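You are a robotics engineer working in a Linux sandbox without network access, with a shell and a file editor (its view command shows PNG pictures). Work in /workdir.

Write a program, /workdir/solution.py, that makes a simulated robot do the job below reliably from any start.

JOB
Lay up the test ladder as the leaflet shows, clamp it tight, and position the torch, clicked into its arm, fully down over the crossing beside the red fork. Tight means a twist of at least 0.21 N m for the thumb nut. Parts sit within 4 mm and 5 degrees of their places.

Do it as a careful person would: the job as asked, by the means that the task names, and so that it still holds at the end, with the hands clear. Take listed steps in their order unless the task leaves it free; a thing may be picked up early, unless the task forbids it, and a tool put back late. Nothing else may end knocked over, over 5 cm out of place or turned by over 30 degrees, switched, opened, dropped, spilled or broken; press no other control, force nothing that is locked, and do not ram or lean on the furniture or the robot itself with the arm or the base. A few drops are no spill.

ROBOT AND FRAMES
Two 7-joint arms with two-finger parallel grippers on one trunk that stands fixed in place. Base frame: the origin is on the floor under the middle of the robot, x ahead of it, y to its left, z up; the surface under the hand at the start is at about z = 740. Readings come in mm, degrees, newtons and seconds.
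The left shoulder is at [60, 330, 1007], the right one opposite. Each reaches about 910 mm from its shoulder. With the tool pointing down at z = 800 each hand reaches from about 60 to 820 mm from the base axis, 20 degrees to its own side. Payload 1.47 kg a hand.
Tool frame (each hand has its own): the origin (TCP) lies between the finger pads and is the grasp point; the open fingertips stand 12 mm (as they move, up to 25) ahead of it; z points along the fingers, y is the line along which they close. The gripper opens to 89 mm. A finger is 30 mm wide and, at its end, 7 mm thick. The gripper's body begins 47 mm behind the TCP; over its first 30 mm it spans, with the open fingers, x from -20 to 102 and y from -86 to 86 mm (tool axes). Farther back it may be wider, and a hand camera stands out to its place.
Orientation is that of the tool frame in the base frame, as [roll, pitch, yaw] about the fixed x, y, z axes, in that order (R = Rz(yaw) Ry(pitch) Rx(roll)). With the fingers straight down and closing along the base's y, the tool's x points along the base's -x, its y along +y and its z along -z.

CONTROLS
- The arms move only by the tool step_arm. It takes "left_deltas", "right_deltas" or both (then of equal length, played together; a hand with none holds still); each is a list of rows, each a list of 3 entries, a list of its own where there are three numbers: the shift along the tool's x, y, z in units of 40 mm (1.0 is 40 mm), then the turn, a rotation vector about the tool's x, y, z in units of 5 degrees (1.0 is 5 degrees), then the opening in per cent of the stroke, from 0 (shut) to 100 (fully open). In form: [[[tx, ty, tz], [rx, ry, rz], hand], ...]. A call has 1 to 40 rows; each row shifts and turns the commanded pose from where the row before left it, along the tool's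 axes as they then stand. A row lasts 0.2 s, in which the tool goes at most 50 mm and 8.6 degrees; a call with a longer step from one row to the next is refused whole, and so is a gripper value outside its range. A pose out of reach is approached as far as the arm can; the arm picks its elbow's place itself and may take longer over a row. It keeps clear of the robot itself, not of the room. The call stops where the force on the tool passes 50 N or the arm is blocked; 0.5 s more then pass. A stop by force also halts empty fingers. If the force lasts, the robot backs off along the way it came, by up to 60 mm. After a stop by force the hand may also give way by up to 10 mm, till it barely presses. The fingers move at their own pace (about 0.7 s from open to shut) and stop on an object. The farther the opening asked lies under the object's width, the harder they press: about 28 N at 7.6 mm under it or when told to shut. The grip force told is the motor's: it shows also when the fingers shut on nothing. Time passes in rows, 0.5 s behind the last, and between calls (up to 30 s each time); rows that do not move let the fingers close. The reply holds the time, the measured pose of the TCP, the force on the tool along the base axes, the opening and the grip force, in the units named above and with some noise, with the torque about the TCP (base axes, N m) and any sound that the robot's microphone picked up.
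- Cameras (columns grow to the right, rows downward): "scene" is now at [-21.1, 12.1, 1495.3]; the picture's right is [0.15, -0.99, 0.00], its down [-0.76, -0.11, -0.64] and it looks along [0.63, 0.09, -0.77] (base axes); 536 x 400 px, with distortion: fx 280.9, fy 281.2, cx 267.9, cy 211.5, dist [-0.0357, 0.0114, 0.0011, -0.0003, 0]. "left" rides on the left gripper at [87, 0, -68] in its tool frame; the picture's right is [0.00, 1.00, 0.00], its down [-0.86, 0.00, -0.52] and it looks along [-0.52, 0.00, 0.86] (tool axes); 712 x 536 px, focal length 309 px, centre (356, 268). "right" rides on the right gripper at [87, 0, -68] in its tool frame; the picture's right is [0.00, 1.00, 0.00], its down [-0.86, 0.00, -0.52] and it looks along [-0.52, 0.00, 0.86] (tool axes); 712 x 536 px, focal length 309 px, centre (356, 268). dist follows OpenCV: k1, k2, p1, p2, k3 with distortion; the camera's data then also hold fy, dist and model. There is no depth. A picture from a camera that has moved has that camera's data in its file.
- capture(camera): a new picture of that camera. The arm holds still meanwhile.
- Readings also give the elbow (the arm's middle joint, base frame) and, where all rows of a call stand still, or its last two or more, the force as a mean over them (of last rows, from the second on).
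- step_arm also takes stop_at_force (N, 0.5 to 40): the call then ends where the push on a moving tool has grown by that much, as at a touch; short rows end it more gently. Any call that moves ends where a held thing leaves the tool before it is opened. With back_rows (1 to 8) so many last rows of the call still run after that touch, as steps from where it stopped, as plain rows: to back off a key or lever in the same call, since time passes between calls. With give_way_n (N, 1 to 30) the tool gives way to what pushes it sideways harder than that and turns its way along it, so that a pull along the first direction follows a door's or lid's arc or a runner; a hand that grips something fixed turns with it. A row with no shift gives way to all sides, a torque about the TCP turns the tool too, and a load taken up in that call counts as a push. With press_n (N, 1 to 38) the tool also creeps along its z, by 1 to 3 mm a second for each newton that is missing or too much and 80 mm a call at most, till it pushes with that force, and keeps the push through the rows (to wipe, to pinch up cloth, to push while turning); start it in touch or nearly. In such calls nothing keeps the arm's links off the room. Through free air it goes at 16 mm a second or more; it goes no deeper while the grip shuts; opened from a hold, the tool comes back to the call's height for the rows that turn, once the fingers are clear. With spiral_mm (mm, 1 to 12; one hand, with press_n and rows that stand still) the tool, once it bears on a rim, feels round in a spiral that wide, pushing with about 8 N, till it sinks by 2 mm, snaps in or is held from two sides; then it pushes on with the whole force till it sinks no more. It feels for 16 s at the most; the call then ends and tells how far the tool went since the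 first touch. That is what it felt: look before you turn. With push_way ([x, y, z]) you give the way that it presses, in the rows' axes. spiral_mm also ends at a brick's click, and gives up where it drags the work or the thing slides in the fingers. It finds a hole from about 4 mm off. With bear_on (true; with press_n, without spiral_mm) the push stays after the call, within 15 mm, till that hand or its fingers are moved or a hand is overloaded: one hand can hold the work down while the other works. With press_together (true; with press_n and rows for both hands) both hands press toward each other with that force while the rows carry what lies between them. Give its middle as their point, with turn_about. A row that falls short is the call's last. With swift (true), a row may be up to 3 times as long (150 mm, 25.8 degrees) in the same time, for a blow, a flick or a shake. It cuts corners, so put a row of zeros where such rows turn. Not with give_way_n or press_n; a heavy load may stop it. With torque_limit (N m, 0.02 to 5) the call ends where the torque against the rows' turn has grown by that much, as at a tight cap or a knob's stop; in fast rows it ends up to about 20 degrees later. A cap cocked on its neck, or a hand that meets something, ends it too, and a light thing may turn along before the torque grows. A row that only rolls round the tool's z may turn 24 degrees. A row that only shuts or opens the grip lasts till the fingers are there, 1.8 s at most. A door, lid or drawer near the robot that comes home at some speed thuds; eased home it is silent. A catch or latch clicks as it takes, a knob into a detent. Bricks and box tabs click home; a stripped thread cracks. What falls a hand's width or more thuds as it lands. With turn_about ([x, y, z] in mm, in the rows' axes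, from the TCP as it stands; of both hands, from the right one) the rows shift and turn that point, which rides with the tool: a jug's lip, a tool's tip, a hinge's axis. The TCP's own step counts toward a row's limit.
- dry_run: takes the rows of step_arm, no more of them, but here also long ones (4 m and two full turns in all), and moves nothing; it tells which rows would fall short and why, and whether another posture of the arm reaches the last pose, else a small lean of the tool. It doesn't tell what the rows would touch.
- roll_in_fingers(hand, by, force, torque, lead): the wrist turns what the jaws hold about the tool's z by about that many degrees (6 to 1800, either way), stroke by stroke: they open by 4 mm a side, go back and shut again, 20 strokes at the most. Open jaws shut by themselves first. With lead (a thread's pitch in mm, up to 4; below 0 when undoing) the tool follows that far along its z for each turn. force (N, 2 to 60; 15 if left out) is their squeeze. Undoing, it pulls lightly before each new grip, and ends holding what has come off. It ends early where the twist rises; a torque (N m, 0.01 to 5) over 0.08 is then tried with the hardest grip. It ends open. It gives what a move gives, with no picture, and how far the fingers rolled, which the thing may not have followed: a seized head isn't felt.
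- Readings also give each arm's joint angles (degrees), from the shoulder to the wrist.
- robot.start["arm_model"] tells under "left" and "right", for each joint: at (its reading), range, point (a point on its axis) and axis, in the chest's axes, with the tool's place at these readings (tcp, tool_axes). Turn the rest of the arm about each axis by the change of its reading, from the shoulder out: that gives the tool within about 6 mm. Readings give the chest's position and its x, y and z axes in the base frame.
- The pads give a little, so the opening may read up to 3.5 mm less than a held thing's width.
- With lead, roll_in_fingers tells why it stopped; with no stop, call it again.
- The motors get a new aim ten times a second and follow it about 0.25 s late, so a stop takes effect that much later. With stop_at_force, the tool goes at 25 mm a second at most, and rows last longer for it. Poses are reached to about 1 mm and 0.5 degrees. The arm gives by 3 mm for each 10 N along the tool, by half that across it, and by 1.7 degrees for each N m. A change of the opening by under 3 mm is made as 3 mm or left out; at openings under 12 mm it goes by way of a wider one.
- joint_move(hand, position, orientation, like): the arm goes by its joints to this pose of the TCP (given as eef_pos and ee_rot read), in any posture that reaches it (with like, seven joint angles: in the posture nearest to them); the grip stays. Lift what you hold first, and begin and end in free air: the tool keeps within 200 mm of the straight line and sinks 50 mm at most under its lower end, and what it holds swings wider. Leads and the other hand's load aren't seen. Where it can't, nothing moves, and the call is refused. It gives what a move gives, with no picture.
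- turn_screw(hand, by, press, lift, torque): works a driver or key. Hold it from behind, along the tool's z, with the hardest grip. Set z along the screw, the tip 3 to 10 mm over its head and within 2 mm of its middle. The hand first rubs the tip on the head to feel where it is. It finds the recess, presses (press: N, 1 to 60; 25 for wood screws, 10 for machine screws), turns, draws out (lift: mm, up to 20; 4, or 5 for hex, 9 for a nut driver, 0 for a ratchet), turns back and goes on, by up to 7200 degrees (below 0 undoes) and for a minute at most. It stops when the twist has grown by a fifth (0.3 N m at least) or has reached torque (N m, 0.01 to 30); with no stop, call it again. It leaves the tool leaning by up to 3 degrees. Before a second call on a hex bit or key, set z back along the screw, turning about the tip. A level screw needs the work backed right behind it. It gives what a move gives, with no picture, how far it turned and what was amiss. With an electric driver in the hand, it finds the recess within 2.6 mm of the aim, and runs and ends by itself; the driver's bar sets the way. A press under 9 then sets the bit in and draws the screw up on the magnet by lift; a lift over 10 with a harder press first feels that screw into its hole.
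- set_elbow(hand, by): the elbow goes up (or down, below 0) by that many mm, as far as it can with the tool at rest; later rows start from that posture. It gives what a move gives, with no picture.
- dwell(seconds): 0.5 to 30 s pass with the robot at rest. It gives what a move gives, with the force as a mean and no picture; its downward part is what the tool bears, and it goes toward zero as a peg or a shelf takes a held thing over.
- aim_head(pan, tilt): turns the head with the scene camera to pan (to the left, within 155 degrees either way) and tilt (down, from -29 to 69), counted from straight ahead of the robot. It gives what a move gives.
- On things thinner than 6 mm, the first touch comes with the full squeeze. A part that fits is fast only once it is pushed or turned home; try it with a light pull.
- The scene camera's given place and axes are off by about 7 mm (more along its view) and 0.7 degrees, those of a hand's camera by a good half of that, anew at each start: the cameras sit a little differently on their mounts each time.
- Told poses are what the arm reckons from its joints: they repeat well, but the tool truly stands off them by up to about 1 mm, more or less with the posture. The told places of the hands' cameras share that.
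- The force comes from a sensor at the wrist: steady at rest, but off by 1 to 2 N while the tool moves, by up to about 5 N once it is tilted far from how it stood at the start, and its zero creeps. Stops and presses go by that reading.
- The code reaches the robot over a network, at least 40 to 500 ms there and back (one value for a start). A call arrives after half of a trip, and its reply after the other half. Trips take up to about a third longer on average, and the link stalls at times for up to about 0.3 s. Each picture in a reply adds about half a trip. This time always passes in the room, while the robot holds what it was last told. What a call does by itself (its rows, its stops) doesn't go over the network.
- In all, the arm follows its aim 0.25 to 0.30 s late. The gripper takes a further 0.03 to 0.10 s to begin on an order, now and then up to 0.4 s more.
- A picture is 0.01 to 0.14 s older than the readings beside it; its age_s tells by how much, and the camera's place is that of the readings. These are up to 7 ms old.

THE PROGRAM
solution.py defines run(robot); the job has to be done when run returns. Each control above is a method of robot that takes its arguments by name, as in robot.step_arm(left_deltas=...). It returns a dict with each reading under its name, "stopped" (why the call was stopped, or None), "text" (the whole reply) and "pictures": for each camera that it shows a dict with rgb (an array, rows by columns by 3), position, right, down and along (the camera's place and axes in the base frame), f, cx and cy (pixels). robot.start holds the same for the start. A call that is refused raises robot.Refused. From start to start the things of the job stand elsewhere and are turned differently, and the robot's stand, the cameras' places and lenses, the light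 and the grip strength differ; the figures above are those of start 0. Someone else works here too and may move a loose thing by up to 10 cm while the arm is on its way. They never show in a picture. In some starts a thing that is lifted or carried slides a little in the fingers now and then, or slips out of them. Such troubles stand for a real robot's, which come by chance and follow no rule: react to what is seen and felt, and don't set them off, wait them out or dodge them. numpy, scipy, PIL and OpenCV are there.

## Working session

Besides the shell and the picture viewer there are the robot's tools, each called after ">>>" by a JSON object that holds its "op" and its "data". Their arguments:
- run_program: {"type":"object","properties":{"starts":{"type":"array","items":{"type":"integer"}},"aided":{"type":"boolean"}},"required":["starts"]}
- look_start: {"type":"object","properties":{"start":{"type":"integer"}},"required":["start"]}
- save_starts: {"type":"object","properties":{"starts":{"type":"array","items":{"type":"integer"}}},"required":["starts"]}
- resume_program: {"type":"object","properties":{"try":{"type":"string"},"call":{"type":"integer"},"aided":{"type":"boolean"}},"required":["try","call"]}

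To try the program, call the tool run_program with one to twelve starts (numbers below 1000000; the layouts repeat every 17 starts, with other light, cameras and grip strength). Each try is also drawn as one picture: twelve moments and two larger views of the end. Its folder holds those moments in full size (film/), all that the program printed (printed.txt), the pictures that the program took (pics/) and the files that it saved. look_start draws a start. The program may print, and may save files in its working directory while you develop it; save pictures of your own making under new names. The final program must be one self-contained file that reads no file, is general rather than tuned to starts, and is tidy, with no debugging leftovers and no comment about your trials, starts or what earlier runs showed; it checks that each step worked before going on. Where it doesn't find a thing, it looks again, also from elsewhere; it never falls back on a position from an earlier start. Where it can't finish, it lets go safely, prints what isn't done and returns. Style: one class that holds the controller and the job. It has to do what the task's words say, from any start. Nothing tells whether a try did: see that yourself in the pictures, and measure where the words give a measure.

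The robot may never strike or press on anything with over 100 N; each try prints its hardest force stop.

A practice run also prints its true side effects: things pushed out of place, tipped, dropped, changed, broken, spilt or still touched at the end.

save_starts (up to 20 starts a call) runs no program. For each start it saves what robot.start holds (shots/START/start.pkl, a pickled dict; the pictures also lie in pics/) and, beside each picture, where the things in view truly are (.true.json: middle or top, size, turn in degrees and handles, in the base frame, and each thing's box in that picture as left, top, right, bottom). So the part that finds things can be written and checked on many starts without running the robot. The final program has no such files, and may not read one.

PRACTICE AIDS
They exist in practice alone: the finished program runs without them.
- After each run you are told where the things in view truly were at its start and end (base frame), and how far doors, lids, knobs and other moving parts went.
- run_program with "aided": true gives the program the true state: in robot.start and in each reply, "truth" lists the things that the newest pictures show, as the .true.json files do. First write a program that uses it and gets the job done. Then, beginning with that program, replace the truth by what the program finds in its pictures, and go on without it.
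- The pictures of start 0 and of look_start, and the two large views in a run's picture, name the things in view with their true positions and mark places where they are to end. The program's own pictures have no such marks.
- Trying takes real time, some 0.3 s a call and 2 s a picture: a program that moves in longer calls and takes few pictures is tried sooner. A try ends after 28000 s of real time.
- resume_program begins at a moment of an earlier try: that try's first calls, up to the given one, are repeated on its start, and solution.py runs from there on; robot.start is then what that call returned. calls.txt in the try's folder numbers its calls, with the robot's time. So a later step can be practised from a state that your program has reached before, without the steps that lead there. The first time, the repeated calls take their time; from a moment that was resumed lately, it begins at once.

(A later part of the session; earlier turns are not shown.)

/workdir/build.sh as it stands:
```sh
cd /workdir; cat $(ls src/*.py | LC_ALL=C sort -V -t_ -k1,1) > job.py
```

```bash
cd /workdir && cat src/f_find.py src/f_track.py src/g_plan.py
```

```text
    # ------------------------------------------------------------ finding the parts

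    def find_leaflet(self, views):
        guess, self.leaflet = self.leaflet, []
        score, pose = match_leaflet([self.prepare(view) for view in views])
        self.leaflet = leaflet_solids(pose, 226) if score > 20 else guess
        for view in views:
            self.prepare(view)

    def cover(self, views, *left_out):
        """Note in the views what the known parts hide, but for those left out."""
        for view in views:
            view.depth, view.tint = view.bare
            hide_behind(view, self.loose_solids(*left_out))
        return views

    def measure(self, views, guesses, *left_out):
        """The part that fits the views best, starting from guesses of its kind and pose."""
        kind, pose = guesses[0]
        sights = apply(pose, spine(kind, kind.half * np.array([0.6, -0.6] if kind.half > 50 else [0])))
        chosen = zip_longest(*(best_views(views, point, 5 - len(sights)) for point in sights))
        views = list({id(view): view for view in chain(*chosen) if view}.values())
        if not views:
            return Record(kind=kind, pose=pose, seat=None, score=0.0)
        ground, others = bundle(self.fixtures), bundle(self.fixtures + self.stand + self.loose_solids(*left_out))

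        def tried(kind, pose, reaches, count=None, **wishes):
            pose, score = fit(views[:count], kind, pose, reaches, **wishes)
            sunk = max(-clearance(apply(pose, kind.body), ground, 2), BENCH - apply(pose, kind.points)[:, 2].min())
            seat = seat_near(kind, pose, TOLERANCE)[0]
            afloat = clearance(apply(pose, kind.points), others, 15) if seat is None else 0
            score -= 0.05 * max(0, sunk - 1.5) + 0.02 * max(0, afloat - 1.5)
            score -= 0.25 * wrong_side_up(views[:count], pose) if kind is NUT else 0
            return Record(kind=kind, pose=pose, seat=seat, score=score)

        def refined(kind, pose):
            if kind.half < 50 or kind is TORCH:
                return tried(kind, pose, (4, 2.5, 1.5, 1.5))
            pose, filled = slide(views, kind, fit(views, kind, pose, (5, 3))[0])
            part = tried(kind, fit(views, kind, pose, (12, 8, 5), LENGTHWISE)[0], (4, 3, 2, 1.5))
            part.score *= ramp(filled, 0.3, 0.8)
            return part

        rough = sorted((tried(kind, pose, (10, 7, 4), 4) for kind, pose in guesses), key=lambda part: -part.score)
        best = max((refined(part.kind, part.pose) for part in rough[:4]), key=lambda part: part.score)
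        tidy = [(best.kind, *found) for found in tidy_poses(best.kind, best.pose)]
        if len(guesses) == 1 and misplacement(kind, pose, best.pose) > 2:
            tidy += [(kind, *found) for found in tidy_poses(kind, pose)]
        for kind, pose, spread in tidy:
            part = tried(kind, pose, (4, 2.5, 1.5, 1.5), spread=spread)
            part.score += 0.1 if len(views) > 1 else 0.2
            best = max(best, part, key=lambda part: part.score)
        best.score *= 1.0 if len(views) > 1 else 0.8
        return best

    def missing(self, kind):
        return sum(count for other, count in STOCK if other is kind) - sum(part.kind is kind for part in self.parts)

    def candidates(self, views, colour, lift):
        """Fits of the missing parts wherever the views show this colour this high over the ground."""
        kinds = [kind for kind, _ in STOCK if kind.colour == colour and self.missing(kind)]
        if not kinds:
            return []
        ground, wanted = ground_plan(lift), sum(map(self.missing, kinds))
        plan = colour_plan(views, colour, ground)
        if colour == "brass":
            guesses = [[(kind, shift(*ground[cell] - 8 * Z) @ pose) for kind in (PIN, NUT) for pose in kind.likely]
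                       for cell in blob_peaks(plan, 2 * wanted + 2)]
        else:
            guesses = [[(kinds[0], shift(*ground[cell]) @ turn(Z, heading) @ pose) for pose in kinds[0].likely]
                       for cell, heading in footprint_peaks(plan, kinds[0], 2 * wanted + 2)]
        if colour == "red":
            guesses += [[(TORCH, pose)] for pose in (IN_HOLDER, ring_pose(*self.setting, self.sunk))]
        guesses += [[(kind, seat)] for kind in kinds for seat in self.free_seats(kind) if self.begun and lift < 10]
        parts = sorted((self.measure(views, group) for group in guesses), key=lambda part: -part.score)
        if parts and parts[0].kind.half > 50 and 0.25 < parts[0].score < 0.65:
            propped = [(parts[0].kind, raised(rise, parts[0].pose) @ turn(Z, roll) @ turn(X, pitch))
                       for rise, roll, pitch in product((0, 12), both_ways(40), both_ways(8))]
            parts.append(self.measure(views, propped))
        return parts

    def detect(self, views):
        """Add to the known parts those missing ones that these views show, the surest first."""
        self.cover(views)
        for lift, needed in ((8, 0.65), (17, 0.6), (30, 0.6), (8, 0.5)):
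            for colour in ("red", "blue", "rust", "dark", "silver", "brass"):
                for part in sorted(self.candidates(views, colour, lift), key=lambda part: -part.score):
                    if part.score > needed and self.missing(part.kind) and all(overlap(part, other) < 0.4 for other in self.parts):
                        self.parts.append(part)
                        for view in views:
                            hide_behind(view, placed(part.pose, part.kind.solids))

    def measure_ring(self, views):
        """Note how the stand is set, by where the views show its ring; False if they don't."""
        believed, self.stand = ring_pose(*self.setting, self.sunk), self.stand[:-1]
        views = self.cover([self.prepare(view) for view in best_views(views, believed[:3, 3] + 5 * Z)])
        for offsets in ([(0, 0, 0)], product((-40, -20, 0, 20, 40), (-40, -20, 0, 20, 40), (0, -25))):
            fits = [fit(views, RING, shift(*offset) @ believed, (10, 6, 3, 2, 1.5), (15, 15, 8, 0.1, 0.1, 0.1))
                    for offset in offsets if len(views) > 1]
            pose, score = max(fits, key=lambda found: found[1], default=(believed, 0))
            if score > 0.5:
                break
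        pose = pose if score > 0.5 else believed
        self.note_stand(stand_setting(pose[:3, 3]), RING_UP - pose[2, 3])
        for view in views:
            self.prepare(view)
        return score > 0.5

    def forget(self, part):
        self.parts = [other for other in self.parts if other is not part]

    def lose(self, part):
        """Count a part as missing; its place is a clue for the search."""
        self.forget(part)
        self.clues.append(part.pose[:3, 3])

    def confirm(self, part, views):
        """Measure a part anew. It is lost if the views, above all the last, don't show it near its place or in its seat."""
        views = self.cover([view for view in views if view], part)
        found = self.measure(views, [(part.kind, part.pose)], part)
        edges = find_edges(views[-1], placed(found.pose, part.kind.shown), part.kind.colour, 5, 3, 4.0)
        unseated = part.seat is not None and found.seat is not part.seat
        if found.score < 0.5 or unseated or (len(edges.borne) > 15 and support([edges]) < 0.25):
            self.evidence = views if unseated and part.kind.half > 50 else self.evidence
            self.lose(part)
            return False
        part.pose, part.seat = found.pose, found.seat
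        return True

    def complete(self):
        return not any(self.missing(kind) for kind, _ in STOCK)

    def review(self, views):
        """Look for missing parts. Loose ones that the views show well are measured anew, for they may have been knocked."""
        self.cover(views)
        for part in [part for part in self.parts if part.seat is None]:
            centre = part.pose[:3, 3]
            near = [view for view in best_views(views, centre) if np.linalg.norm(view.pose[:3, 3] - centre) < 320]
            if len(near) > 1:
                self.confirm(part, near[::-1])
        self.clues = []
        self.detect(views)

    def search_near(self):
        """Look for missing parts where they were last known to be, minding any views that showed one out of its seat."""
        clues, self.clues, views, self.evidence = self.clues, [], self.evidence, []
        for _ in range(2):
            if clues and not self.complete():
                views = self.survey(clues, views)
                self.review(views)

    def search_bench(self, kind):
        """Go over the bench, ever more closely, till all parts of this kind are found."""
        for places in (LADDER_PLACES, SURVEY_PLACES, *(FURTHER_PLACES[k:k + 6] for k in range(0, len(FURTHER_PLACES), 6))):
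            self.review(self.survey(places))
            if not self.missing(kind):
                return
        self.patience -= MOST_SETBACKS // 4
        raise RuntimeError(f"a {kind.name} was not found")

    def inspect(self):
        """Check that all that was laid up still lies in its seat. The rungs hide the dark bar, but they rest on it."""
        views = self.survey(LADDER_PLACES)
        for part in [part for part in self.parts if part.seat is not None and part.kind is not SHORT_BAR]:
            self.confirm(part, views)

    # ------------------------------------------------------------ planning

    def taboo(self, hand, tools):
        """What these tool poses cost for being like ones that have failed."""
        failed = sum((np.einsum("...ij,ij", tools[..., :3, :3], tool[:3, :3]) > 2.9)
                     & (np.linalg.norm(tools[..., :3, 3] - tool[:3, 3], axis=-1) < 15)
                     for failed_hand, tool in self.failures if failed_hand == hand)
        return np.where(failed > 2, np.inf, 30.0 * failed)

    def lift(self, kind, pose):
        """How far a part at this pose has to go straight up before it is free."""
        points = apply(pose, kind.points)
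        seated = kind is NUT or over_ladder(points) or clearance(points, bundle(self.fixtures + self.stand)) < -4
        return kind.lift if seated else 8.0

    def stances(self, hand, kind, grips, pose, drops=(0,)):
        """For each grip, the tool's poses on a part at this pose, and what they cost before clearances are counted."""
        lift = self.lift(kind, pose)
        poses = np.concatenate([raised(drop, squared(kind, pose)) @ kind.symmetries for drop in drops])
        tools = poses[None] @ grips[:, None]
        tilts = angle_between(tools[..., :3, 2], -Z)
        lowest = (tools[..., 2, :3] @ self.hand_corners(kind.gaps[-1]).T).min(-1) + tools[..., 2, 3]
        usable = (tilts < 68) & (lowest > BENCH - 0.6)
        arm = self.posture(hand, np.array([tools[usable], raised(lift, tools[usable]), tools[usable] @ shift(0, 0, -HOVER)]))
        strain = arm.strain.max(0)
        costs = np.full(tilts.shape, np.inf)
        costs[usable] = np.where(strain < 0.96, 30 * strain + 0.02 * abs(arm.roll[0] - self.wrist_angle(hand)), np.inf)
        costs += 0.2 * tilts + 0.6 * np.maximum(0, tilts - 45) + 1.5 * np.repeat(drops, len(kind.symmetries))
        return Record(hand=hand, kind=kind, tools=tools, costs=costs + self.taboo(hand, tools), lift=lift)

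    def roomiest(self, stances, grip, world, placing):
        """The cheapest tool pose for this grip once clearances are counted, with the opening to use there; or None."""
        hand, kind, costs, best = stances.hand, stances.kind, stances.costs[grip], None
        snug = placing or (kind in BENT and stances.lift == kind.lift)
        gaps = (kind.width + 10, kind.width + 4.2) if snug and kind is not TORCH else kind.gaps
        for k in np.argsort(costs)[:28]:
            if costs[k] >= (best.cost - 1 if best else np.inf):
                break
            tool = stances.tools[grip, k]
            lifted = np.array([raised(height, tool) for height in np.linspace(1.5, stances.lift, 3)])
            backed = raised(1.5, tool @ np.array([shift(0, 0, -back) for back in (0, 12, 28, HOVER)]))
            if not self.clear(hand, lifted, self.hand_points(kind.width), world, 0.7):
                continue
            for gap, extra, needed in zip(gaps, (0, 5), (1.0, -1.6 if snug else 1.0)):
                if self.clear(hand, backed, self.hand_points(gap), world, needed):
                    ease = clearance(apply(raised(5, tool), self.hand_points(gap)), world, 5)
                    cost = costs[k] + extra + 3 * (5 - ease)
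                    if not best or cost < best.cost:
                        best = Record(cost=cost, tool=tool, gap=gap, lift=stances.lift)
                    if ease > 3.5:
                        break
        return best

    def plan(self, part, goal, final, hands=None, own=None):
        """The best hand and grip to bring a part to the goal in one go, or None. It may have grips of its `own`."""
        kind, world, options, best = part.kind, self.world(part), [], None
        grips, grip_costs = (own or kind).grips, (own or kind).grip_costs
        for hand in hands or self.hands:
            picks = self.stances(hand, kind, grips, part.pose)
            puts = self.stances(hand, kind, grips, goal, kind.drops if final or kind in BENT else (0,))
            extra = grip_costs + 8 * (hand in self.parked)
            bounds = extra + picks.costs.min(1) + puts.costs.min(1)
            options += [(bound, extra[k], k, picks, puts) for k, bound in enumerate(bounds) if bound < np.inf]
        for bound, extra, k, picks, puts in sorted(options, key=lambda option: option[0]):
            if best and bound > best.cost - 8:
                break
            pick = self.roomiest(picks, k, world, False)
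            put = pick and self.roomiest(puts, k, world, True)
            if put and (not best or extra + pick.cost + put.cost < best.cost):
                best = Record(cost=extra + pick.cost + put.cost, part=part, goal=goal, final=final, hand=picks.hand,
                              held=np.linalg.inv(grips[k]), pick=pick, put=put, own=own)
        return best

    def grip_cost(self, part, count=None):
        """The cost of the handiest grip on a part, if so many are tried; infinite if none has room."""
        kind, world = part.kind, self.world(part)
        options = [(cost, k, picks) for picks in (self.stances(hand, kind, kind.grips, part.pose) for hand in self.hands)
                   for k, cost in enumerate(kind.grip_costs + picks.costs.min(1))]
        options = sorted(options, key=lambda option: option[0])[:count]
        return next((cost for cost, k, picks in options if self.roomiest(picks, k, world, False)), np.inf)

    def can_take(self, part):
        return self.grip_cost(part) < np.inf

    def waiting_places(self, part):
        """Free places on bench or slats for a part, with their costs: open to above, in easy reach, away from the edge."""
        kind = part.kind
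        world = bundle(self.fixtures[1:] + self.stand + stand_solids(*HOME_SETTING) + self.leaflet + self.loose_solids(part))
        grid = np.array([*product(range(-172, 300, 16), range(-620, 621, 20), [BENCH]),
                         *product([-4], range(250, 405, 8), [SLATS])])
        tall = world.high[:, 2] > 830
        outside = np.maximum(np.maximum(world.low[tall] - grid[:, None], grid[:, None] - world.high[tall]), 0)[..., :2]
        costs = 0.4 * np.maximum(0, 130 - np.linalg.norm(outside, axis=2).min(1)) + 0.3 * np.maximum(0, -140 - grid[:, 0])
        costs += 0.02 * np.linalg.norm(grid - part.pose[:3, 3], axis=1)
        hands = self.nearest_hands(part.pose[:3, 3])
        for hand in hands[:1 if kind in BENT and np.linalg.norm(self.shoulder(hands[0])[:2]) < 680 else 2]:
            reach = np.linalg.norm((grid - self.shoulder(hand))[:, :2], axis=1)
            costs += 0.1 * np.maximum(0, reach - 620) + 0.3 * np.maximum(0, 340 - reach)
        places = [(-40, IN_HOLDER)] * (kind is TORCH)
        for rest in kind.rests:
            shape, found, steady = apply(rest, kind.points[::5]), [], kind is NUT and rest[2, 2] > 0.9
            extra = 0.05 * angle_between(rest[:3, 2], part.pose[:3, 2]) + (0, 60, 400)[round(kind.rests[0][2, 2] - rest[2, 2])]
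            for k in np.argsort(costs):
                racked = grid[k, 2] == SLATS and kind in BENT and abs(rest[0, 2]) > 0.99
                points = shape + grid[k] + 18 * Z * racked
                if points[:, 0].min() > BENCH_X[0] + (20 if steady else 40) and np.abs(points[:, 1]).max() < 640 \
                        and all(np.linalg.norm(grid[k] - place) > 90 for place in found) \
                        and not over_ladder(points) and clearance(points, world, 18) > 17:
                    found.append(grid[k])
                    places.append((costs[k] + extra, shift(*grid[k]) @ rest))
                    if len(found) == (6 if rest[2, 2] > 0.9 else 2):
                        break
        return sorted((place for place in places if misplacement(kind, part.pose, place[1]) > 15), key=lambda place: place[0])

    def plan_aside(self, part, goals=(), own=None):
        """A way to set a part down so that it can go on to one of the goals, if any are given; or None.

        A nut that is merely turned nearer to upright counts as well, and so does one that is left on its head in the open.
        """
        if not (own or self.can_take(part)):
            return None
        origin, plans = part.pose, []
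        for cost, place in self.waiting_places(part):
            if len(plans) == 2 or (plans and cost > plans[0].cost - 30):
                break
            plan = self.plan(part, place, False, own=own)
            if plan:
                part.pose = place
                onward = first_of(self.plan(part, goal, True) for goal in goals)
                part.pose, righted = origin, part.kind is NUT and not -0.9 < place[2, 2] < origin[2, 2] + 0.25
                plan.cost += cost + (onward.cost if onward else 40)
                plans += [plan] * bool(onward or righted or not goals)
        return min(plans, key=lambda plan: plan.cost, default=None)

    def free_seats(self, kind):
        """Where parts of this kind still have to be put, the places farthest to the robot's side first."""
        middle = np.mean([self.shoulder(hand)[1] for hand in self.hands])
        seats = [raised(THREAD_LENGTH * (kind is NUT), seat) for other, seats in LAYERS if other is kind
                 for seat in seats if not any(part.seat is seat for part in self.parts)]
        return sorted(seats, key=lambda seat: -abs(seat[1, 3] - middle))

    def plan_seating(self, parts, seats):
        """A way to bring one of these parts straight to one of the seats, or None."""
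        for seat in seats:
            plans = []
            for part in sorted(parts, key=lambda part: np.linalg.norm(part.pose[:3, 3] - seat[:3, 3])):
                others = self.loose_solids(part, *(other for other in self.parts if other.seat is not None))
                if not others or clearance(apply(seat, part.kind.points), bundle(others)) > 2:
                    plans += filter(None, [self.plan(part, seat, True)])
                if plans and plans[-1].cost < 45:
                    break
            if plans:
                return min(plans, key=lambda plan: plan.cost)
        return None

    def astray(self, kind):
        """The parts that lie in the ladder's way while those of this kind are laid, the topmost first."""
        due = [other.name for other, _ in LAYERS]
        due = due[:due.index(kind.name) + 1 + (kind is LONG_BAR)]
        return sorted((part for part in self.parts if (part.seat is None or part.kind.name not in due)
                       and over_ladder(apply(part.pose, part.kind.points))), key=lambda part: -part.pose[2, 3])

    def next_plan(self, kind, astray, loose):
        """The next move of a part that is astray, or else of a loose one of this kind, toward its seat; or None."""
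        seats = self.free_seats(kind)
        for parts, goals in ((astray, []), (loose, seats[:2])):
            plan = self.plan_seating([part for part in parts if part.kind is kind and self.can_take(part)], seats)
            plan = plan or first_of(self.plan_aside(part, goals) for part in parts)
            if plan:
                return plan
        return None

    def improvise(self, part, hands):
        """Makeshift grips, or None: off the middle of a bent part, or by the fingers' very corners on a pin or nut."""
        kind, world, lift = part.kind, self.world(part), self.lift(part.kind, part.pose)
        if kind in BENT:
            places, sound = np.array([26, -26, 40, -40]), kind.grip_costs < SOUND
            return Record(grips=np.concatenate([along(kind, place) @ kind.grips[sound] for place in places]),
                          grip_costs=np.add.outer(abs(places), kind.grip_costs[sound]).ravel())
        base, points = squared(kind, part.pose), self.hand_points(kind.gaps[-1])
        low, high = np.unique(max(kind.solids, key=lambda solid: solid.corners[:, 0].max()).corners[:, 2])

        def grip(place, spin, lean, across, behind):
            return shift(0, 0, place) @ turn(Z, spin) @ turn(Y, lean) @ shift(across, 0, behind - fingertip(kind.width))

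        def shortfall(values):
            tool, (place, _, _, across, behind) = base @ grip(*values), values
            if angle_between(tool[:3, 2], -Z) > 66:
                return 99.0
            poses = np.array([raised(lift, tool), *(tool @ shift(0, 0, -back) for back in (0, 20, HOVER))])
            strain, hand = min((self.posture(hand, poses).strain.max() + min(1, self.taboo(hand, tool) / 70), hand)
                               for hand in hands)
            hold = min(15 - abs(across), behind, place - low + 1, high - place + 1)
            return 30 * max(0, strain - 0.9) - min(hold - 0.7, *self.rooms(hand, poses, points, world, 5))

        bounds, chance = np.array([(low, high), (0, 360), (0, 360), (-13, 13), (1.5, 8)]), np.random.default_rng(0)
        trials = chance.uniform(*bounds.T, (9000, 5))
        trials[:, 3:] = np.column_stack([chance.choice((-12, 0, 12), len(trials)), np.full(len(trials), 3)])
        trials = np.array(sorted(trials, key=shortfall)[:45]) + chance.normal(size=(45, 5)) * (0, 0, 0, 0.4, 0.4)
        best = min((differential_evolution(shortfall, bounds, init=group, maxiter=40, tol=0, polish=False, seed=0)
                    for group in (trials[:15], trials[15::2], trials[16::2])), key=lambda result: result.fun)
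        return Record(grips=grip(*best.x)[None], grip_costs=np.zeros(1)) if best.fun < -1.05 else None

    def plan_pluck(self, part):
        """A way to get a part that no usual grip can take out into the open, or None."""
        own = not self.can_take(part) and self.improvise(part, self.hands)
        return self.plan_aside(part, own=own) if own else None

    def nudges(self, part, anywhere):
        """Shifts along which a part can slide, to where it is easier to grip or else `anywhere`; the best first."""
        origin, world, present, found = part.pose, self.world(part), self.grip_cost(part, 16), []
        points = apply(raised(3, origin), part.kind.points)
        room = min(clearance(points, world), 0.5) - 1
        outward = unit(origin[:3, 3] - self.shoulder(self.nearest_hands(origin[:3, 3])[0]))
        for distance, heading in product((25, 45, 70, 95, 125), range(0, 360, 30)):
            way = turn(Z, heading)[:3, 0]
            x, y, _ = origin[:3, 3] + distance * way
            if x > BENCH_X[0] + 45 and abs(y) < 600 and ground_height(x, y) > points[:, 2].min() - 18 \
                    and all(cost > 0.1 * distance for cost, _ in found) \
                    and all(clearance(points + gone * way, world) > room for gone in range(5, distance + 1, 5)):
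                part.pose = shift(*distance * way) @ origin
                cost, part.pose = abs(way @ origin[:3, 2]) + 0.3 * way @ outward if anywhere else self.grip_cost(part, 16), origin
                found += [(cost + 0.1 * distance, distance * way)] * bool(cost < present - 10)
        return [way for _, way in sorted(found, key=lambda option: option[0])]

    def plan_nudge(self, part, gripping, anywhere=False):
        """A way to slide a part, held anywhere along it or else pressed on its top with the shut fingers; or None."""
        kind, world, options = part.kind, self.world(part), []
        if gripping and kind not in BENT:
            return None
        gap, tools = (kind.gaps[-1], towing_poses(part)) if gripping else (0, pressing_poses(part))
        fingers = self.hand_points(gap)
        for hand in self.hands:
            strain = self.posture(hand, tools).strain
            costs = (30 * strain + 0.5 * angle_between(tools[:, :3, 2], -Z) + self.taboo(hand, tools)
                     + 0.05 * np.linalg.norm(tools[:, :3, 3] - part.pose[:3, 3], axis=1))
            for k in np.flatnonzero((strain < 0.9) & (costs < 70)):
                backed = raised(1.5, tools[k]) @ [shift(0, 0, -back) for back in (0, 20, HOVER)]
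                room = min(self.rooms(hand, backed, fingers, world, 5))
                options += [(costs[k] - 3 * room, hand, tools[k])] * bool(room > 1.5)
        for way in self.nudges(part, anywhere) if options else ():
            for _, hand, tool in sorted(options, key=lambda option: option[0]):
                poses = raised(1.5, self.path(hand, tool, [shift(*way) @ tool], 5.0))
                if self.posture(hand, poses).strain.max() < 0.96 and self.clear(hand, poses, fingers, world, 1.5):
                    return Record(part=part, hand=hand, tool=tool, gap=gap, way=way)
        return None
```

```bash
cd /workdir && cat src/h_handle.py src/i_job.py
```

```text
    # ------------------------------------------------------------ handling

    def holds(self, hand, width):
        return width - 4.5 < self.gap(hand) < width + 2.5

    def let_go(self, hand, gap):
        """Open the fingers and draw them back."""
        self.load = None
        self.set_gap(hand, gap)
        self.feel(hand, raised(1.5, self.aim(hand)) @ shift(0, 0, -HOVER), 10)
        self.settle(hand)

    def hover(self, hand, stance):
        self.gaps[hand] = stance.gap
        self.travel(hand, raised(1.5, stance.tool) @ shift(0, 0, -HOVER), stance.tool)

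    def grip(self, hand, stance, width):
        """Go in from hovering and shut the fingers on something of this width."""
        if self.feel(hand, stance.tool) < 3.5:
            self.set_gap(hand, 0)
        if self.gaps[hand] or not self.holds(hand, width):
            self.failures.append((hand, stance.tool))
            self.let_go(hand, stance.gap)
            raise RuntimeError("a grip missed")

    def approach(self, plan):
        """Measure the part from close by and hover over it; returns the plan made anew, or None."""
        hand, part, seat = plan.hand, plan.part, plan.part.seat
        views = [self.look_across(hand, part, plan.pick.tool)]
        self.hover(hand, plan.pick)
        if not self.confirm(part, views + [self.look(hand)]) or part.seat is not seat:
            return None
        anew = self.plan(part, plan.goal, plan.final, [hand], plan.own and self.improvise(part, [hand]))
        if not anew:
            self.failures += [(hand, plan.pick.tool)] * 2
            return None
        ends = [raised(stance.lift, stance.tool) for stance in (anew.pick, anew.put)]
        if not self.route(hand, *ends, part.kind.width, self.world(part), Record(kind=part.kind, held=anew.held)):
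            self.failures += [(hand, anew.pick.tool), (hand, anew.put.tool)]
            raise RuntimeError(f"there is no clear way for a {part.kind.name}")
        self.hover(hand, anew.pick)
        return anew

    def take(self, plan):
        hand, part = plan.hand, plan.part
        self.grip(hand, plan.pick, part.kind.width)
        held = plan.held.copy()
        held[[0, 2], 3] = apply(np.linalg.inv(self.pose(hand)), part.pose[:3, 3])[[0, 2]]
        self.forget(part)
        self.load = Record(part=part, kind=part.kind, held=held, plan=plan, returned=False)
        if self.feel(hand, raised(plan.pick.lift, self.aim(hand)), 15) > 4:
            self.failures.append((hand, plan.pick.tool))
            raise RuntimeError(f"a {part.kind.name} is stuck")

    def set_down(self, hand, stance, pose):
        """Leave the load at this pose, and see where it has come to lie."""
        part = self.load.part
        part.pose, part.seat = pose, seat_near(part.kind, pose, TOLERANCE)[0]
        self.parts.append(part)
        self.let_go(hand, stance.gap)
        self.check(hand, part)

    def ease_in(self, hand, kind, tool, enough):
        """Help a part that bears on the rim of its seat to find its way in, till the tool is down to this height."""
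        if kind in (PIN, NUT):
            return self.spiral(hand)
        axis, force = (X, 5) if kind is TORCH else ((tool @ self.load.held)[:3, 2], 9)
        for lengthwise, sideways in ((0, 0), (4, 0), (-4, 0), (0, 4), (0, -4), (8, 0), (-8, 0), (12, 0), (-12, 0), (0, 0)):
            goal, above = shift(*lengthwise * axis + sideways * np.cross(Z, axis)) @ tool, raised(4, self.aim(hand))
            stops = [above, raised(above[2, 3] - goal[2, 3], goal)]
            self.play(hand, self.path(hand, self.aim(hand), stops, 4.0), stop_at_force=12)
            self.feel(hand, raised(-1, goal), force)
            if self.pose(hand)[2, 3] < enough:
                break

    def deliver(self, plan):
        """Bring the load to its goal."""
        hand, kind = plan.hand, plan.part.kind
        tool = plan.put.tool @ plan.held @ np.linalg.inv(self.load.held)
        self.travel(hand, raised(plan.put.lift, tool), plan.put.tool)
        self.feel(hand, raised(-1, tool))
        drop = (plan.put.tool @ plan.held - plan.goal)[2, 3]
        home, entered = (tool[2, 3] + max(2.5, leeway - drop) for leeway in (kind.leeway / 2, kind.leeway))
        if plan.final and self.pose(hand)[2, 3] > home:
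            self.ease_in(hand, kind, tool, home)
        if plan.final and self.pose(hand)[2, 3] > entered + 1:
            self.failures.append((hand, plan.put.tool))
            self.feel(hand, raised(plan.put.lift, self.aim(hand)), 15)
            raise RuntimeError(f"a {kind.name} would not go into its seat")
        if plan.final and kind is TORCH:
            self.click_in(hand)
            self.set_down(hand, plan.put, raised(TORCH_UP - RING_UP, ring_pose(*self.setting, self.sunk)))
        else:
            self.set_down(hand, plan.put, plan.goal)

    def carry_out(self, plan):
        plan = self.approach(plan)
        if plan:
            self.take(plan)
            self.deliver(plan)

    def check(self, hand, part):
        """Measure a part that the hand has just left."""
        self.confirm(part, [self.look(hand), self.look_across(hand, part, self.pose(hand) @ shift(0, 0, HOVER))])

    def put_back(self):
        """After a setback, take the load back to where it lay, or else straight down; if it is gone, note where."""
        load, hand, pick = self.load, self.load.plan.hand, self.load.plan.pick
        if not self.holds(hand, load.kind.width):
            self.clues.append((*apply(self.pose(hand), load.held[:3, 3])[:2], PLATE))
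            self.inspected = None
            return self.let_go(hand, pick.gap)
        if not load.returned and np.linalg.norm((self.aim(hand) - pick.tool)[:2, 3]) > 5:
            load.returned = True
            self.travel(hand, raised(pick.lift, pick.tool), pick.tool)
        lowest = apply(self.aim(hand) @ load.held, load.kind.points)[:, 2].min()
        self.feel(hand, raised(BENCH - lowest - 1, self.aim(hand)), 7)
        self.set_down(hand, pick, self.pose(hand) @ load.held)

    # ------------------------------------------------------------ making room

    def work_on(self, parts, planner):
        """Carry out what the planner finds for these parts. Failing that, look for them anew, and then make room."""
        plan, doubted, self.doubted = planner(), self.doubted, False
        if plan:
            self.carry_out(plan)
        elif doubted:
            self.make_room(parts, planner)
        else:
            self.doubted = True
            for part in parts:
                self.lose(part)

    def make_room(self, parts, planner):
        """Move what is in the way of these parts, or get them out into the open, by the gentlest means that will do."""
        def plucking(kinds=(PIN, NUT)):
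            return first_of(self.plan_pluck(part) for part in parts if part.kind in kinds)

        def nudging(**manner):
            return first_of(self.plan_nudge(part, **manner) for part in parts + blockers)

        blockers = self.blockers(parts, planner)
        plan = (first_of(map(self.plan_aside, blockers)) or self.swing_aside(planner) or nudging(gripping=True)
                or plucking() or self.swing_aside(plucking) or nudging(gripping=False)
                or plucking(BENT) or nudging(gripping=False, anywhere=True))
        if not plan:
            raise RuntimeError(f"a {parts[0].kind.name} cannot be moved")
        if hasattr(plan, "way"):
            self.nudge(plan)
        else:
            self.carry_out(plan)

    def blockers(self, parts, planner):
        """The loose parts near these without which the planner would find a way: each by itself, or else all together."""
        def helps(*others):
            origins = [other.pose for other in others]
            for other in others:
                other.pose = raised(-500, other.pose)
            plan = planner()
            for other, origin in zip(others, origins):
                other.pose = origin
            return plan

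        def looms(other):
            points = apply(other.pose, other.kind.points)
            reach = 80 + points[:, 2].max() - BENCH
            return other.seat is None and not any(other is part for part in parts) and clearance(points, solids, reach) < reach

        solids = bundle([solid for part in parts for solid in placed(part.pose, part.kind.solids)])
        near = list(filter(looms, self.parts))
        return list(filter(helps, near)) or (near if len(near) > 1 and helps(*near) else [])

    def swing_aside(self, planner):
        """Set the stand so that the planner finds a way, and return that; None if no setting helps."""
        before = self.setting
        for setting in SPARE_SETTINGS:
            self.note_stand(setting, self.sunk)
            helps = planner()
            self.note_stand(before, self.sunk)
            if helps:
                self.set_stand(setting, 4)
                return planner()
        return None

    def nudge(self, plan):
        """Slide a part along the bench; it is looked for afterwards."""
        hand, part = plan.hand, plan.part
        self.hover(hand, plan)
        self.failures.append((hand, plan.tool))
        part.pose = shift(*plan.way / 2) @ part.pose
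        self.lose(part)
        if plan.gap:
            self.grip(hand, plan, part.kind.width)
            self.feel(hand, shift(*plan.way + 1.5 * Z) @ self.aim(hand), 12)
        elif self.feel(hand, raised(-5, plan.tool), 3) < 15:
            poses = self.path(hand, self.aim(hand), [shift(*plan.way) @ self.aim(hand)], 4.0)
            self.play(hand, poses, press_n=9 if part.kind in BENT else 4, push_way=self.down(hand))
            self.aims[hand] = self.told_pose(hand)
            self.feel(hand, raised(4, self.aim(hand)), 10)
        self.let_go(hand, plan.gap)

    # ------------------------------------------------------------ clamping

    def tighten(self, nut):
        """Screw down a nut that sits on its stud."""
        world, best = self.world(nut), None
        pose = shift(*nut.seat[:2, 3], nut.pose[2, 3])
        for hand, spin in product(self.hands, SPINS):
            tool = pose @ spin @ NUT.grips[0]
            strokes = np.array([raised(height, tool) @ turn(Z, angle) for height, angle in product((0, HOVER), range(-60, 61, 15))])
            cost = (60 * self.posture(hand, strokes).strain.max() + 5 * (hand in self.parked)
                    - min(self.rooms(hand, strokes, apply(shift(0, 0, -12), self.hand_points(NUT.gaps[0])), world)))
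            if not best or cost < best.cost:
                best = Record(cost=cost, hand=hand, tool=tool, gap=NUT.gaps[0])
        hand, stopped = best.hand, None
        self.hover(hand, best)
        self.grip(hand, best, NUT.width)
        while not stopped and self.pose(hand)[2, 3] > best.tool[2, 3] - 11:
            stopped = self.call("roll_in_fingers", hand=hand, by=1800, lead=THREAD_PITCH, torque=NUT_TORQUE)
        self.aims[hand] = self.told_pose(hand)
        nut.pose = raised(self.pose(hand)[2, 3] - best.tool[2, 3], pose)
        self.let_go(hand, NUT.gaps[0])
        self.check(hand, nut)
        if "twist" not in (stopped or "") or nut.seat is None or nut.pose[2, 3] > nut.seat[2, 3] + 5:
            raise RuntimeError("a nut did not come tight")
        self.tight.append(nut.seat)

    # ------------------------------------------------------------ the torch and its stand

    def note_stand(self, setting, sunk):
        self.setting, self.sunk = setting, float(np.clip(sunk, 0, CARRIAGE_TRAVEL))
        self.stand = stand_solids(*setting, self.sunk)

    def ring_offset(self, setting):
        """How far the ring is from where this setting would bring it."""
        return np.linalg.norm((ring_pose(*setting) - ring_pose(*self.setting))[:3, 3])

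    def drag(self, setting, torch=None):
        """Swing the mast and slide the boom, by the ring or by the torch in it, which is pressed home if need be."""
        width, height = (TORCH.width, 46) if torch else (RING_WIDTH, -12)
        before, best, points = self.setting, None, self.hand_points(width + 17)
        count = int(max(abs(setting - before) / (3, 6))) + 2
        rings = np.array([ring_pose(*between, self.sunk) for between in np.linspace(before, setting, count)])
        worlds = []
        for end in (setting, before):
            self.note_stand(end, self.sunk)
            worlds.append(self.world(torch))
        for hand, flip, lean in product(self.hands, (0, 180), both_ways(15, 30)):
            tools = rings @ shift(0, 0, height) @ turn(Y, 180 + lean) @ turn(Z, flip) @ shift(0, 0, 6 - fingertip(width))
            arm = self.posture(hand, np.concatenate([tools, tools @ shift(0, 0, -HOVER)]))
            room = min(min(self.rooms(hand, tool, points, world)) for tool, world in zip(tools[[-1, 0], None], worlds))
            cost = 60 * arm.strain.max() + 0.3 * abs(lean) + 99 * (room < 2 or np.ptp(arm.roll) > 180)
            cost += self.taboo(hand, tools[0])
            if not best or cost < best.cost:
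                best = Record(cost=cost, hand=hand, tool=tools[0], tools=tools, gap=width + 17)
        hand = best.hand
        self.hover(hand, best)
        self.grip(hand, best, width)
        stopped = self.play(hand, np.array([*best.tools[1:], best.tools[-1]]))
        if torch and not (self.clicked and self.sunk > CARRIAGE_TRAVEL - 2):
            self.press_home(hand)
        self.steer(hand, best.tools[-1])
        self.note_stand(stand_setting((self.pose(hand) @ np.linalg.inv(best.tool) @ rings[0])[:3, 3]), self.sunk)
        if torch:
            torch.pose = raised(TORCH_UP - RING_UP, ring_pose(*self.setting, self.sunk))
        self.let_go(hand, best.gap)
        if torch:
            self.check(hand, torch)
        if stopped:
            raise RuntimeError(f"the stand would not move: {stopped}")

    def set_stand(self, setting, within=1.5):
        """Bring the empty ring to this setting."""
        for _ in range(5):
            place = [ring_pose(*self.setting, self.sunk)[:3, 3]]
            views = self.survey(place)
            if not (self.measure_ring(views) or self.measure_ring(self.survey(place, views))):
                raise RuntimeError("the torch ring was not found")
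            if self.ring_offset(setting) < within:
                return
            self.drag(setting)
        raise RuntimeError("the stand could not be set")

    def click_in(self, hand):
        """Click the torch into the ring in which it stands, and lower it over the crossing."""
        here = self.pose(hand)
        self.press_home(hand)
        self.steer(hand, shift(*CROSSING - ring_pose(*self.setting)[:3, 3]) @ here)
        self.note_stand(stand_setting((ring_pose(*self.setting) + self.pose(hand) - here)[:3, 3]), self.sunk)

    def press_home(self, hand):
        """Press on the torch till the carriage is at its stop, and harder if it hasn't clicked yet."""
        for force in (17, 25, 33):
            self.feel(hand, raised(-70, self.aim(hand)), force)
            if self.clicked:
                break
        self.note_stand(self.setting, CARRIAGE_TRAVEL)

    # ------------------------------------------------------------ the job

    def take_stock(self):
        """Find the jig, calibrate the cameras on it, and find the stand and the parts."""
        for hand in HANDS:
            self.raise_elbow(hand)
        self.find_jig()
        views = self.survey(SURVEY_PLACES, self.calibrate_hands())
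        self.measure_ring(views)
        self.find_leaflet(views)
        self.detect(views)
        self.begun = True

    def advance(self, kind):
        """Make one move toward seating the parts of this kind. What lies in the ladder's way goes first."""
        astray = self.astray(kind)
        loose = [part for part in self.parts if part.kind is kind and part.seat is None and (kind is PIN or not astray)]
        if astray or loose:
            self.work_on(astray or loose, lambda: self.next_plan(kind, astray, loose))
        else:
            self.search_bench(kind)

    def torch(self):
        return next((part for part in self.parts if part.kind is TORCH), None)

    def torch_is_set(self):
        """Whether the torch was heard to click and is seen fully down over the crossing."""
        torch = self.torch()
        if not (torch and self.clicked):
            return False
        offset = torch.pose[:3, 3] - (*CROSSING[:2], TORCH_UP - CARRIAGE_TRAVEL)
        return np.linalg.norm(offset[:2]) < 2 and offset[2] < 3

    def mount_torch(self):
        """Make one move toward setting the torch."""
        torch, setting = self.torch(), stand_setting(CROSSING)
        if not torch:
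            return self.search_bench(TORCH)
        if in_ring(torch):
            self.note_stand(stand_setting(torch.pose[:3, 3]), TORCH_UP - torch.pose[2, 3])
            return self.drag(setting, torch)
        self.clicked = False
        self.set_stand(setting)
        goal = ring_pose(*self.setting, self.sunk)
        self.work_on([torch], lambda: self.plan(torch, goal, True) or self.plan_aside(torch, [goal]))

    def slack_nuts(self):
        return [part for part in self.parts if part.kind is NUT and not any(part.seat is seat for seat in self.tight)]

    def undone(self):
        """What the job still needs, in words."""
        needs = [f"{len(self.free_seats(kind))} x {kind.name} not in place" for kind, _ in LAYERS if self.free_seats(kind)]
        return needs + ["nuts not tight"] * (len(self.tight) < 2) + ["torch not set"] * (not self.torch_is_set())

    def step(self):
        """Do the next thing that the job needs."""
        kind = next((kind for kind, _ in LAYERS if self.free_seats(kind)), None)
        if not self.begun:
            self.take_stock()
        elif self.load:
            self.put_back()
        elif self.clues:
            self.search_near()
        elif (kind or self.slack_nuts()) and self.ring_offset(HOME_SETTING) > 20:
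            self.set_stand(HOME_SETTING, 10)
        elif kind in (STRAP, NUT) and self.inspected is not kind:
            self.inspect()
            self.inspected = kind
        elif kind:
            self.advance(kind)
        elif self.slack_nuts():
            self.tighten(self.slack_nuts()[0])
        else:
            self.mount_torch()

    def attempt(self, action, *arguments):
        """Do something, and get over it if it fails."""
        try:
            action(*arguments)
        except (RuntimeError, self.robot.Refused) as trouble:
            print("Setback:", trouble)
            self.aims = {hand: self.told_pose(hand) for hand in HANDS}
            self.patience -= 1

    def run(self):
        for _ in range(MOST_STEPS):
            if self.undone() and self.patience > 0:
                self.attempt(self.step)
        for _ in range(3):
            if self.load:
                self.attempt(self.put_back)
        for hand in HANDS:
            self.attempt(self.park, hand)
        print("Not done: " + "; ".join(self.undone()) if self.undone() else "The job is done.")


def run(robot):
    LadderJob(robot).run()
```

```bash
cd /workdir && cp -r src src_before_tidy && awk 'length>120 {print FILENAME":"FNR":"length": "$0}' src/*.py; cat ed.py; cat all9.sh all7.sh
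```

```text
src/a1_head.py:247:123:     """The top of the torch ring: the mast is swung clockwise, the boom drawn out and the carriage lowered by this much."""
src/a2_kinds.py:40:122: PIN = make_kind("pin", "brass", [rod((4, 5), (-23, -20)), rod(5, (-20, -7)), rod(7, (-7, 15)), rod((7, 4), (15, 23))], 23,
src/a2_kinds.py:44:124:                 likely=tipped(0, 8.5, 1) + tipped(180, 8.5, 1) + tipped(50, 13, 5) + tipped(90, 14, 6) + tipped(130, 13, 5))
src/a2_kinds.py:51:122: TORCH = make_kind("torch", "red", [rod(1, (-75.5, -65)), rod((8.5, 10), (-65, -58)), rod(10, (-58, 2)), rod(16.5, (2, 6)),
src/a3_grips.py:4:121:     """Grips that come from one side of a part: 0 is its top end, 90 across it. The first value in each list is the best.
src/a3_grips.py:28:125:     tools = np.array([along(kind, grip.place) @ grip.turn @ shift(grip.across, 0, grip.behind - fingertip(width)) @ grip.flip
src/a3_grips.py:31:130:     vars(kind).update(width=width, gaps=gaps, lift=lift, drops=drops, symmetries=np.array(symmetries), rests=rests, leeway=leeway,
src/a3_grips.py:49:138:       style(0, (0, 8, 16, 26), (6, 3.5), (2.5,), edges=both_ways(9)), style(0, (36, 45, 54, 62), (10.5, 6), (2.5,), edges=both_ways(3.5)),
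src/a3_grips.py:50:139:       style(180, (0, 20, 36, 48, 56, 62), (8,), (0,), edges=(0, 2, 3.5)), style(90, both_ways(12, 25), (8, 4), (2.5,), edges=both_ways(9)))
src/a3_grips.py:55:126:     equip(bar, 14.5, (28, 20), 34, (0, 3, 6), 8, FLIPS, flat_rests(7, 12), style(90, (0,), (6, 9, 4.5, 3.5), (0,), BAR_ROLLS),
src/a3_grips.py:59:121:       style(90, both_ways(12, 24), (4.5, 2.5), (0,), (90,)), style(90, both_ways(12), (4.5,), (24, -24), (90,), cost=15))
src/a3_grips.py:111:136:     poses = [shift(x, y, height + kind.rests[0][2, 3]) @ flat @ roll for height in (BENCH, SLATS) for roll in (np.eye(4), turn(Z, 180))]
src/a3_grips.py:138:122:     radii, angles = np.hypot(points[:, 0] - ARC_CENTRE, points[:, 1]), np.arctan2(points[:, 1], points[:, 0] - ARC_CENTRE)
src/b2_colour.py:79:123:     gains, counts = (np.convolve(values.sum(0), np.ones(2 * half + 1), "valid") for values in ((likes - 0.5) * seen, seen))
src/b2_colour.py:97:133:             rates = np.column_stack([edges.normals, -dot(edges.normals, local[:, :2] / local[:, 2:])]) * view.focal[0] / local[:, 2:]
src/b2_colour.py:107:124:             step = np.linalg.solve(rows.T * trust @ rows + np.diag(stiffness), rows.T * trust @ offsets - stiffness * moved)
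src/b2_colour.py:118:128:         face = apply(pose, np.dstack([radii * np.cos(angles), radii * np.sin(angles), 0 * radii + (8.5 if facing > 0 else -5)]))
src/b2_colour.py:137:134:         costs = [depth + 4 * max([0] + [35 - angle_between(ray, point - view.pose[:3, 3]) for ray in rays]) for depth, view in seeing]
src/b2_colour.py:161:124:     """Cells and headings at which the part, lying flat, covers most of its colour and stands out from what is beside it."""
src/b2_colour.py:170:124:         scores = cv2.filter2D(plan, -1, inside / inside.sum() - 0.7 * beside / beside.sum(), borderType=cv2.BORDER_CONSTANT)
src/b2_colour.py:184:134:     gaps = cKDTree(apply(second.pose, second.kind.points)).query(apply(first.pose, first.kind.points[::3]), distance_upper_bound=5)[0]
src/c_move.py:16:130:         target[:3, 3] = chance.uniform(ends[:, :3, 3].min(0) - (220, 150, 0), ends[:, :3, 3].max(0) + (80, 150, 90 + attempt / 2))
src/c_move.py:144:125:         return [[(step[:3, 3] / 40).tolist(), (spin / 5).tolist(), opening] for step, spin in zip(steps, turn_vector(steps))]
src/c_move.py:215:126:             solids += placed(IN_HOLDER, TORCH.solids) + placed(ring_pose(*self.setting, self.sunk), TORCH.solids) * self.begun
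src/c_move.py:232:128:             balls = np.array([apply(pose, -220 * Z), apply(pose, -255 * Z), wrist, wrist - 70 * forearm, wrist - 140 * forearm])
src/c_move.py:241:126:         return first_of(self.passage(hand, start, end, gap, world, load, growth) for growth in (0.12 if load else 0.07, 0.05))
src/d_look.py:89:126:             return np.concatenate([weight * edges.strength * dot(project(view, edges.points)[0] - edges.pixels, edges.normals)
src/f_find.py:89:131:                     if part.score > needed and self.missing(part.kind) and all(overlap(part, other) < 0.4 for other in self.parts):
src/f_track.py:11:124:         """Measure a part anew. It is lost if the views, above all the last, don't show it near its place or in its seat."""
src/f_track.py:27:124:         """Look for missing parts. Loose ones that the views show well are measured anew, for they may have been knocked."""
src/f_track.py:38:121:         """Look for missing parts where they were last known to be, minding any views that showed one out of its seat."""
src/f_track.py:47:123:         for places in (LADDER_PLACES, SURVEY_PLACES, *(FURTHER_PLACES[k:k + 6] for k in range(0, len(FURTHER_PLACES), 6))):
src/g_plan.py:25:125:         arm = self.posture(hand, np.array([tools[usable], raised(lift, tools[usable]), tools[usable] @ shift(0, 0, -HOVER)]))
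src/g_plan.py:78:121:         options = [(cost, k, picks) for picks in (self.stances(hand, kind, kind.grips, part.pose) for hand in self.hands)
src/g_plan.py:87:123:         """Free places on bench or slats for a part, with their costs: open to above, in easy reach, away from the edge."""
src/g_plan.py:89:125:         world = bundle(self.fixtures[1:] + self.stand + stand_solids(*HOME_SETTING) + self.leaflet + self.loose_solids(part))
src/g_plan.py:94:122:         costs = 0.4 * np.maximum(0, 130 - np.linalg.norm(outside, axis=2).min(1)) + 0.3 * np.maximum(0, -140 - grid[:, 0])
src/g_plan.py:103:127:             extra = 0.05 * angle_between(rest[:3, 2], part.pose[:3, 2]) + (0, 60, 400)[round(kind.rests[0][2, 2] - rest[2, 2])]
src/g_plan.py:114:126:         return sorted((place for place in places if misplacement(kind, part.pose, place[1]) > 15), key=lambda place: place[0])
src/g_plan.py:119:123:         A nut that is merely turned nearer to upright counts as well, and so does one that is left on its head in the open.
src/g_plan.py:223:130:                 cost, part.pose = abs(way @ origin[:3, 2]) + 0.3 * way @ outward if anywhere else self.grip_cost(part, 16), origin
src/h_handle.py:69:123:         for lengthwise, sideways in ((0, 0), (4, 0), (-4, 0), (0, 4), (0, -4), (8, 0), (-8, 0), (12, 0), (-12, 0), (0, 0)):
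src/h_handle.py:155:122:         """The loose parts near these without which the planner would find a way: each by itself, or else all together."""
src/h_handle.py:168:127:             return other.seat is None and not any(other is part for part in parts) and clearance(points, solids, reach) < reach
src/h_handle.py:211:132:             strokes = np.array([raised(height, tool) @ turn(Z, angle) for height, angle in product((0, HOVER), range(-60, 61, 15))])
src/h_handle.py:250:121:             tools = rings @ shift(0, 0, height) @ turn(Y, 180 + lean) @ turn(Z, flip) @ shift(0, 0, 6 - fingertip(width))
src/i_job.py:53:123:         needs = [f"{len(self.free_seats(kind))} x {kind.name} not in place" for kind, _ in LAYERS if self.free_seats(kind)]
def sub(f,a,b,n=1):
    f='/workdir/'+f if '/' in f or f.endswith('.py') else [g for g in __import__('glob').glob(f'/workdir/src/{f}*.py')][0]
    s=open(f).read(); assert s.count(a)>=1,(f,a); assert n!=1 or s.count(a)==1,('many',f,a); open(f,'w').write(s.replace(a,b))
export OMP_NUM_THREADS=1 OPENBLAS_NUM_THREADS=1; sh build.sh; (timeout 550 python3 t9.py 0 1 2 3 4 5 6 7 8 > /tmp/a.txt 2>&1 & timeout 550 python3 t9.py 9 10 11 12 13 14 15 16 > /tmp/b.txt 2>&1; wait); cat /tmp/a.txt /tmp/b.txt | cut -c1-190
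export OMP_NUM_THREADS=1 OPENBLAS_NUM_THREADS=1; sh build.sh; (python3 t7.py 0 1 2 3 4 5 6 7 8 > /tmp/a.txt 2>&1 &  python3 t7.py 9 10 11 12 13 14 15 16 > /tmp/b.txt 2>&1; wait); cat /tmp/a.txt /tmp/b.txt | cut -c1-190
```

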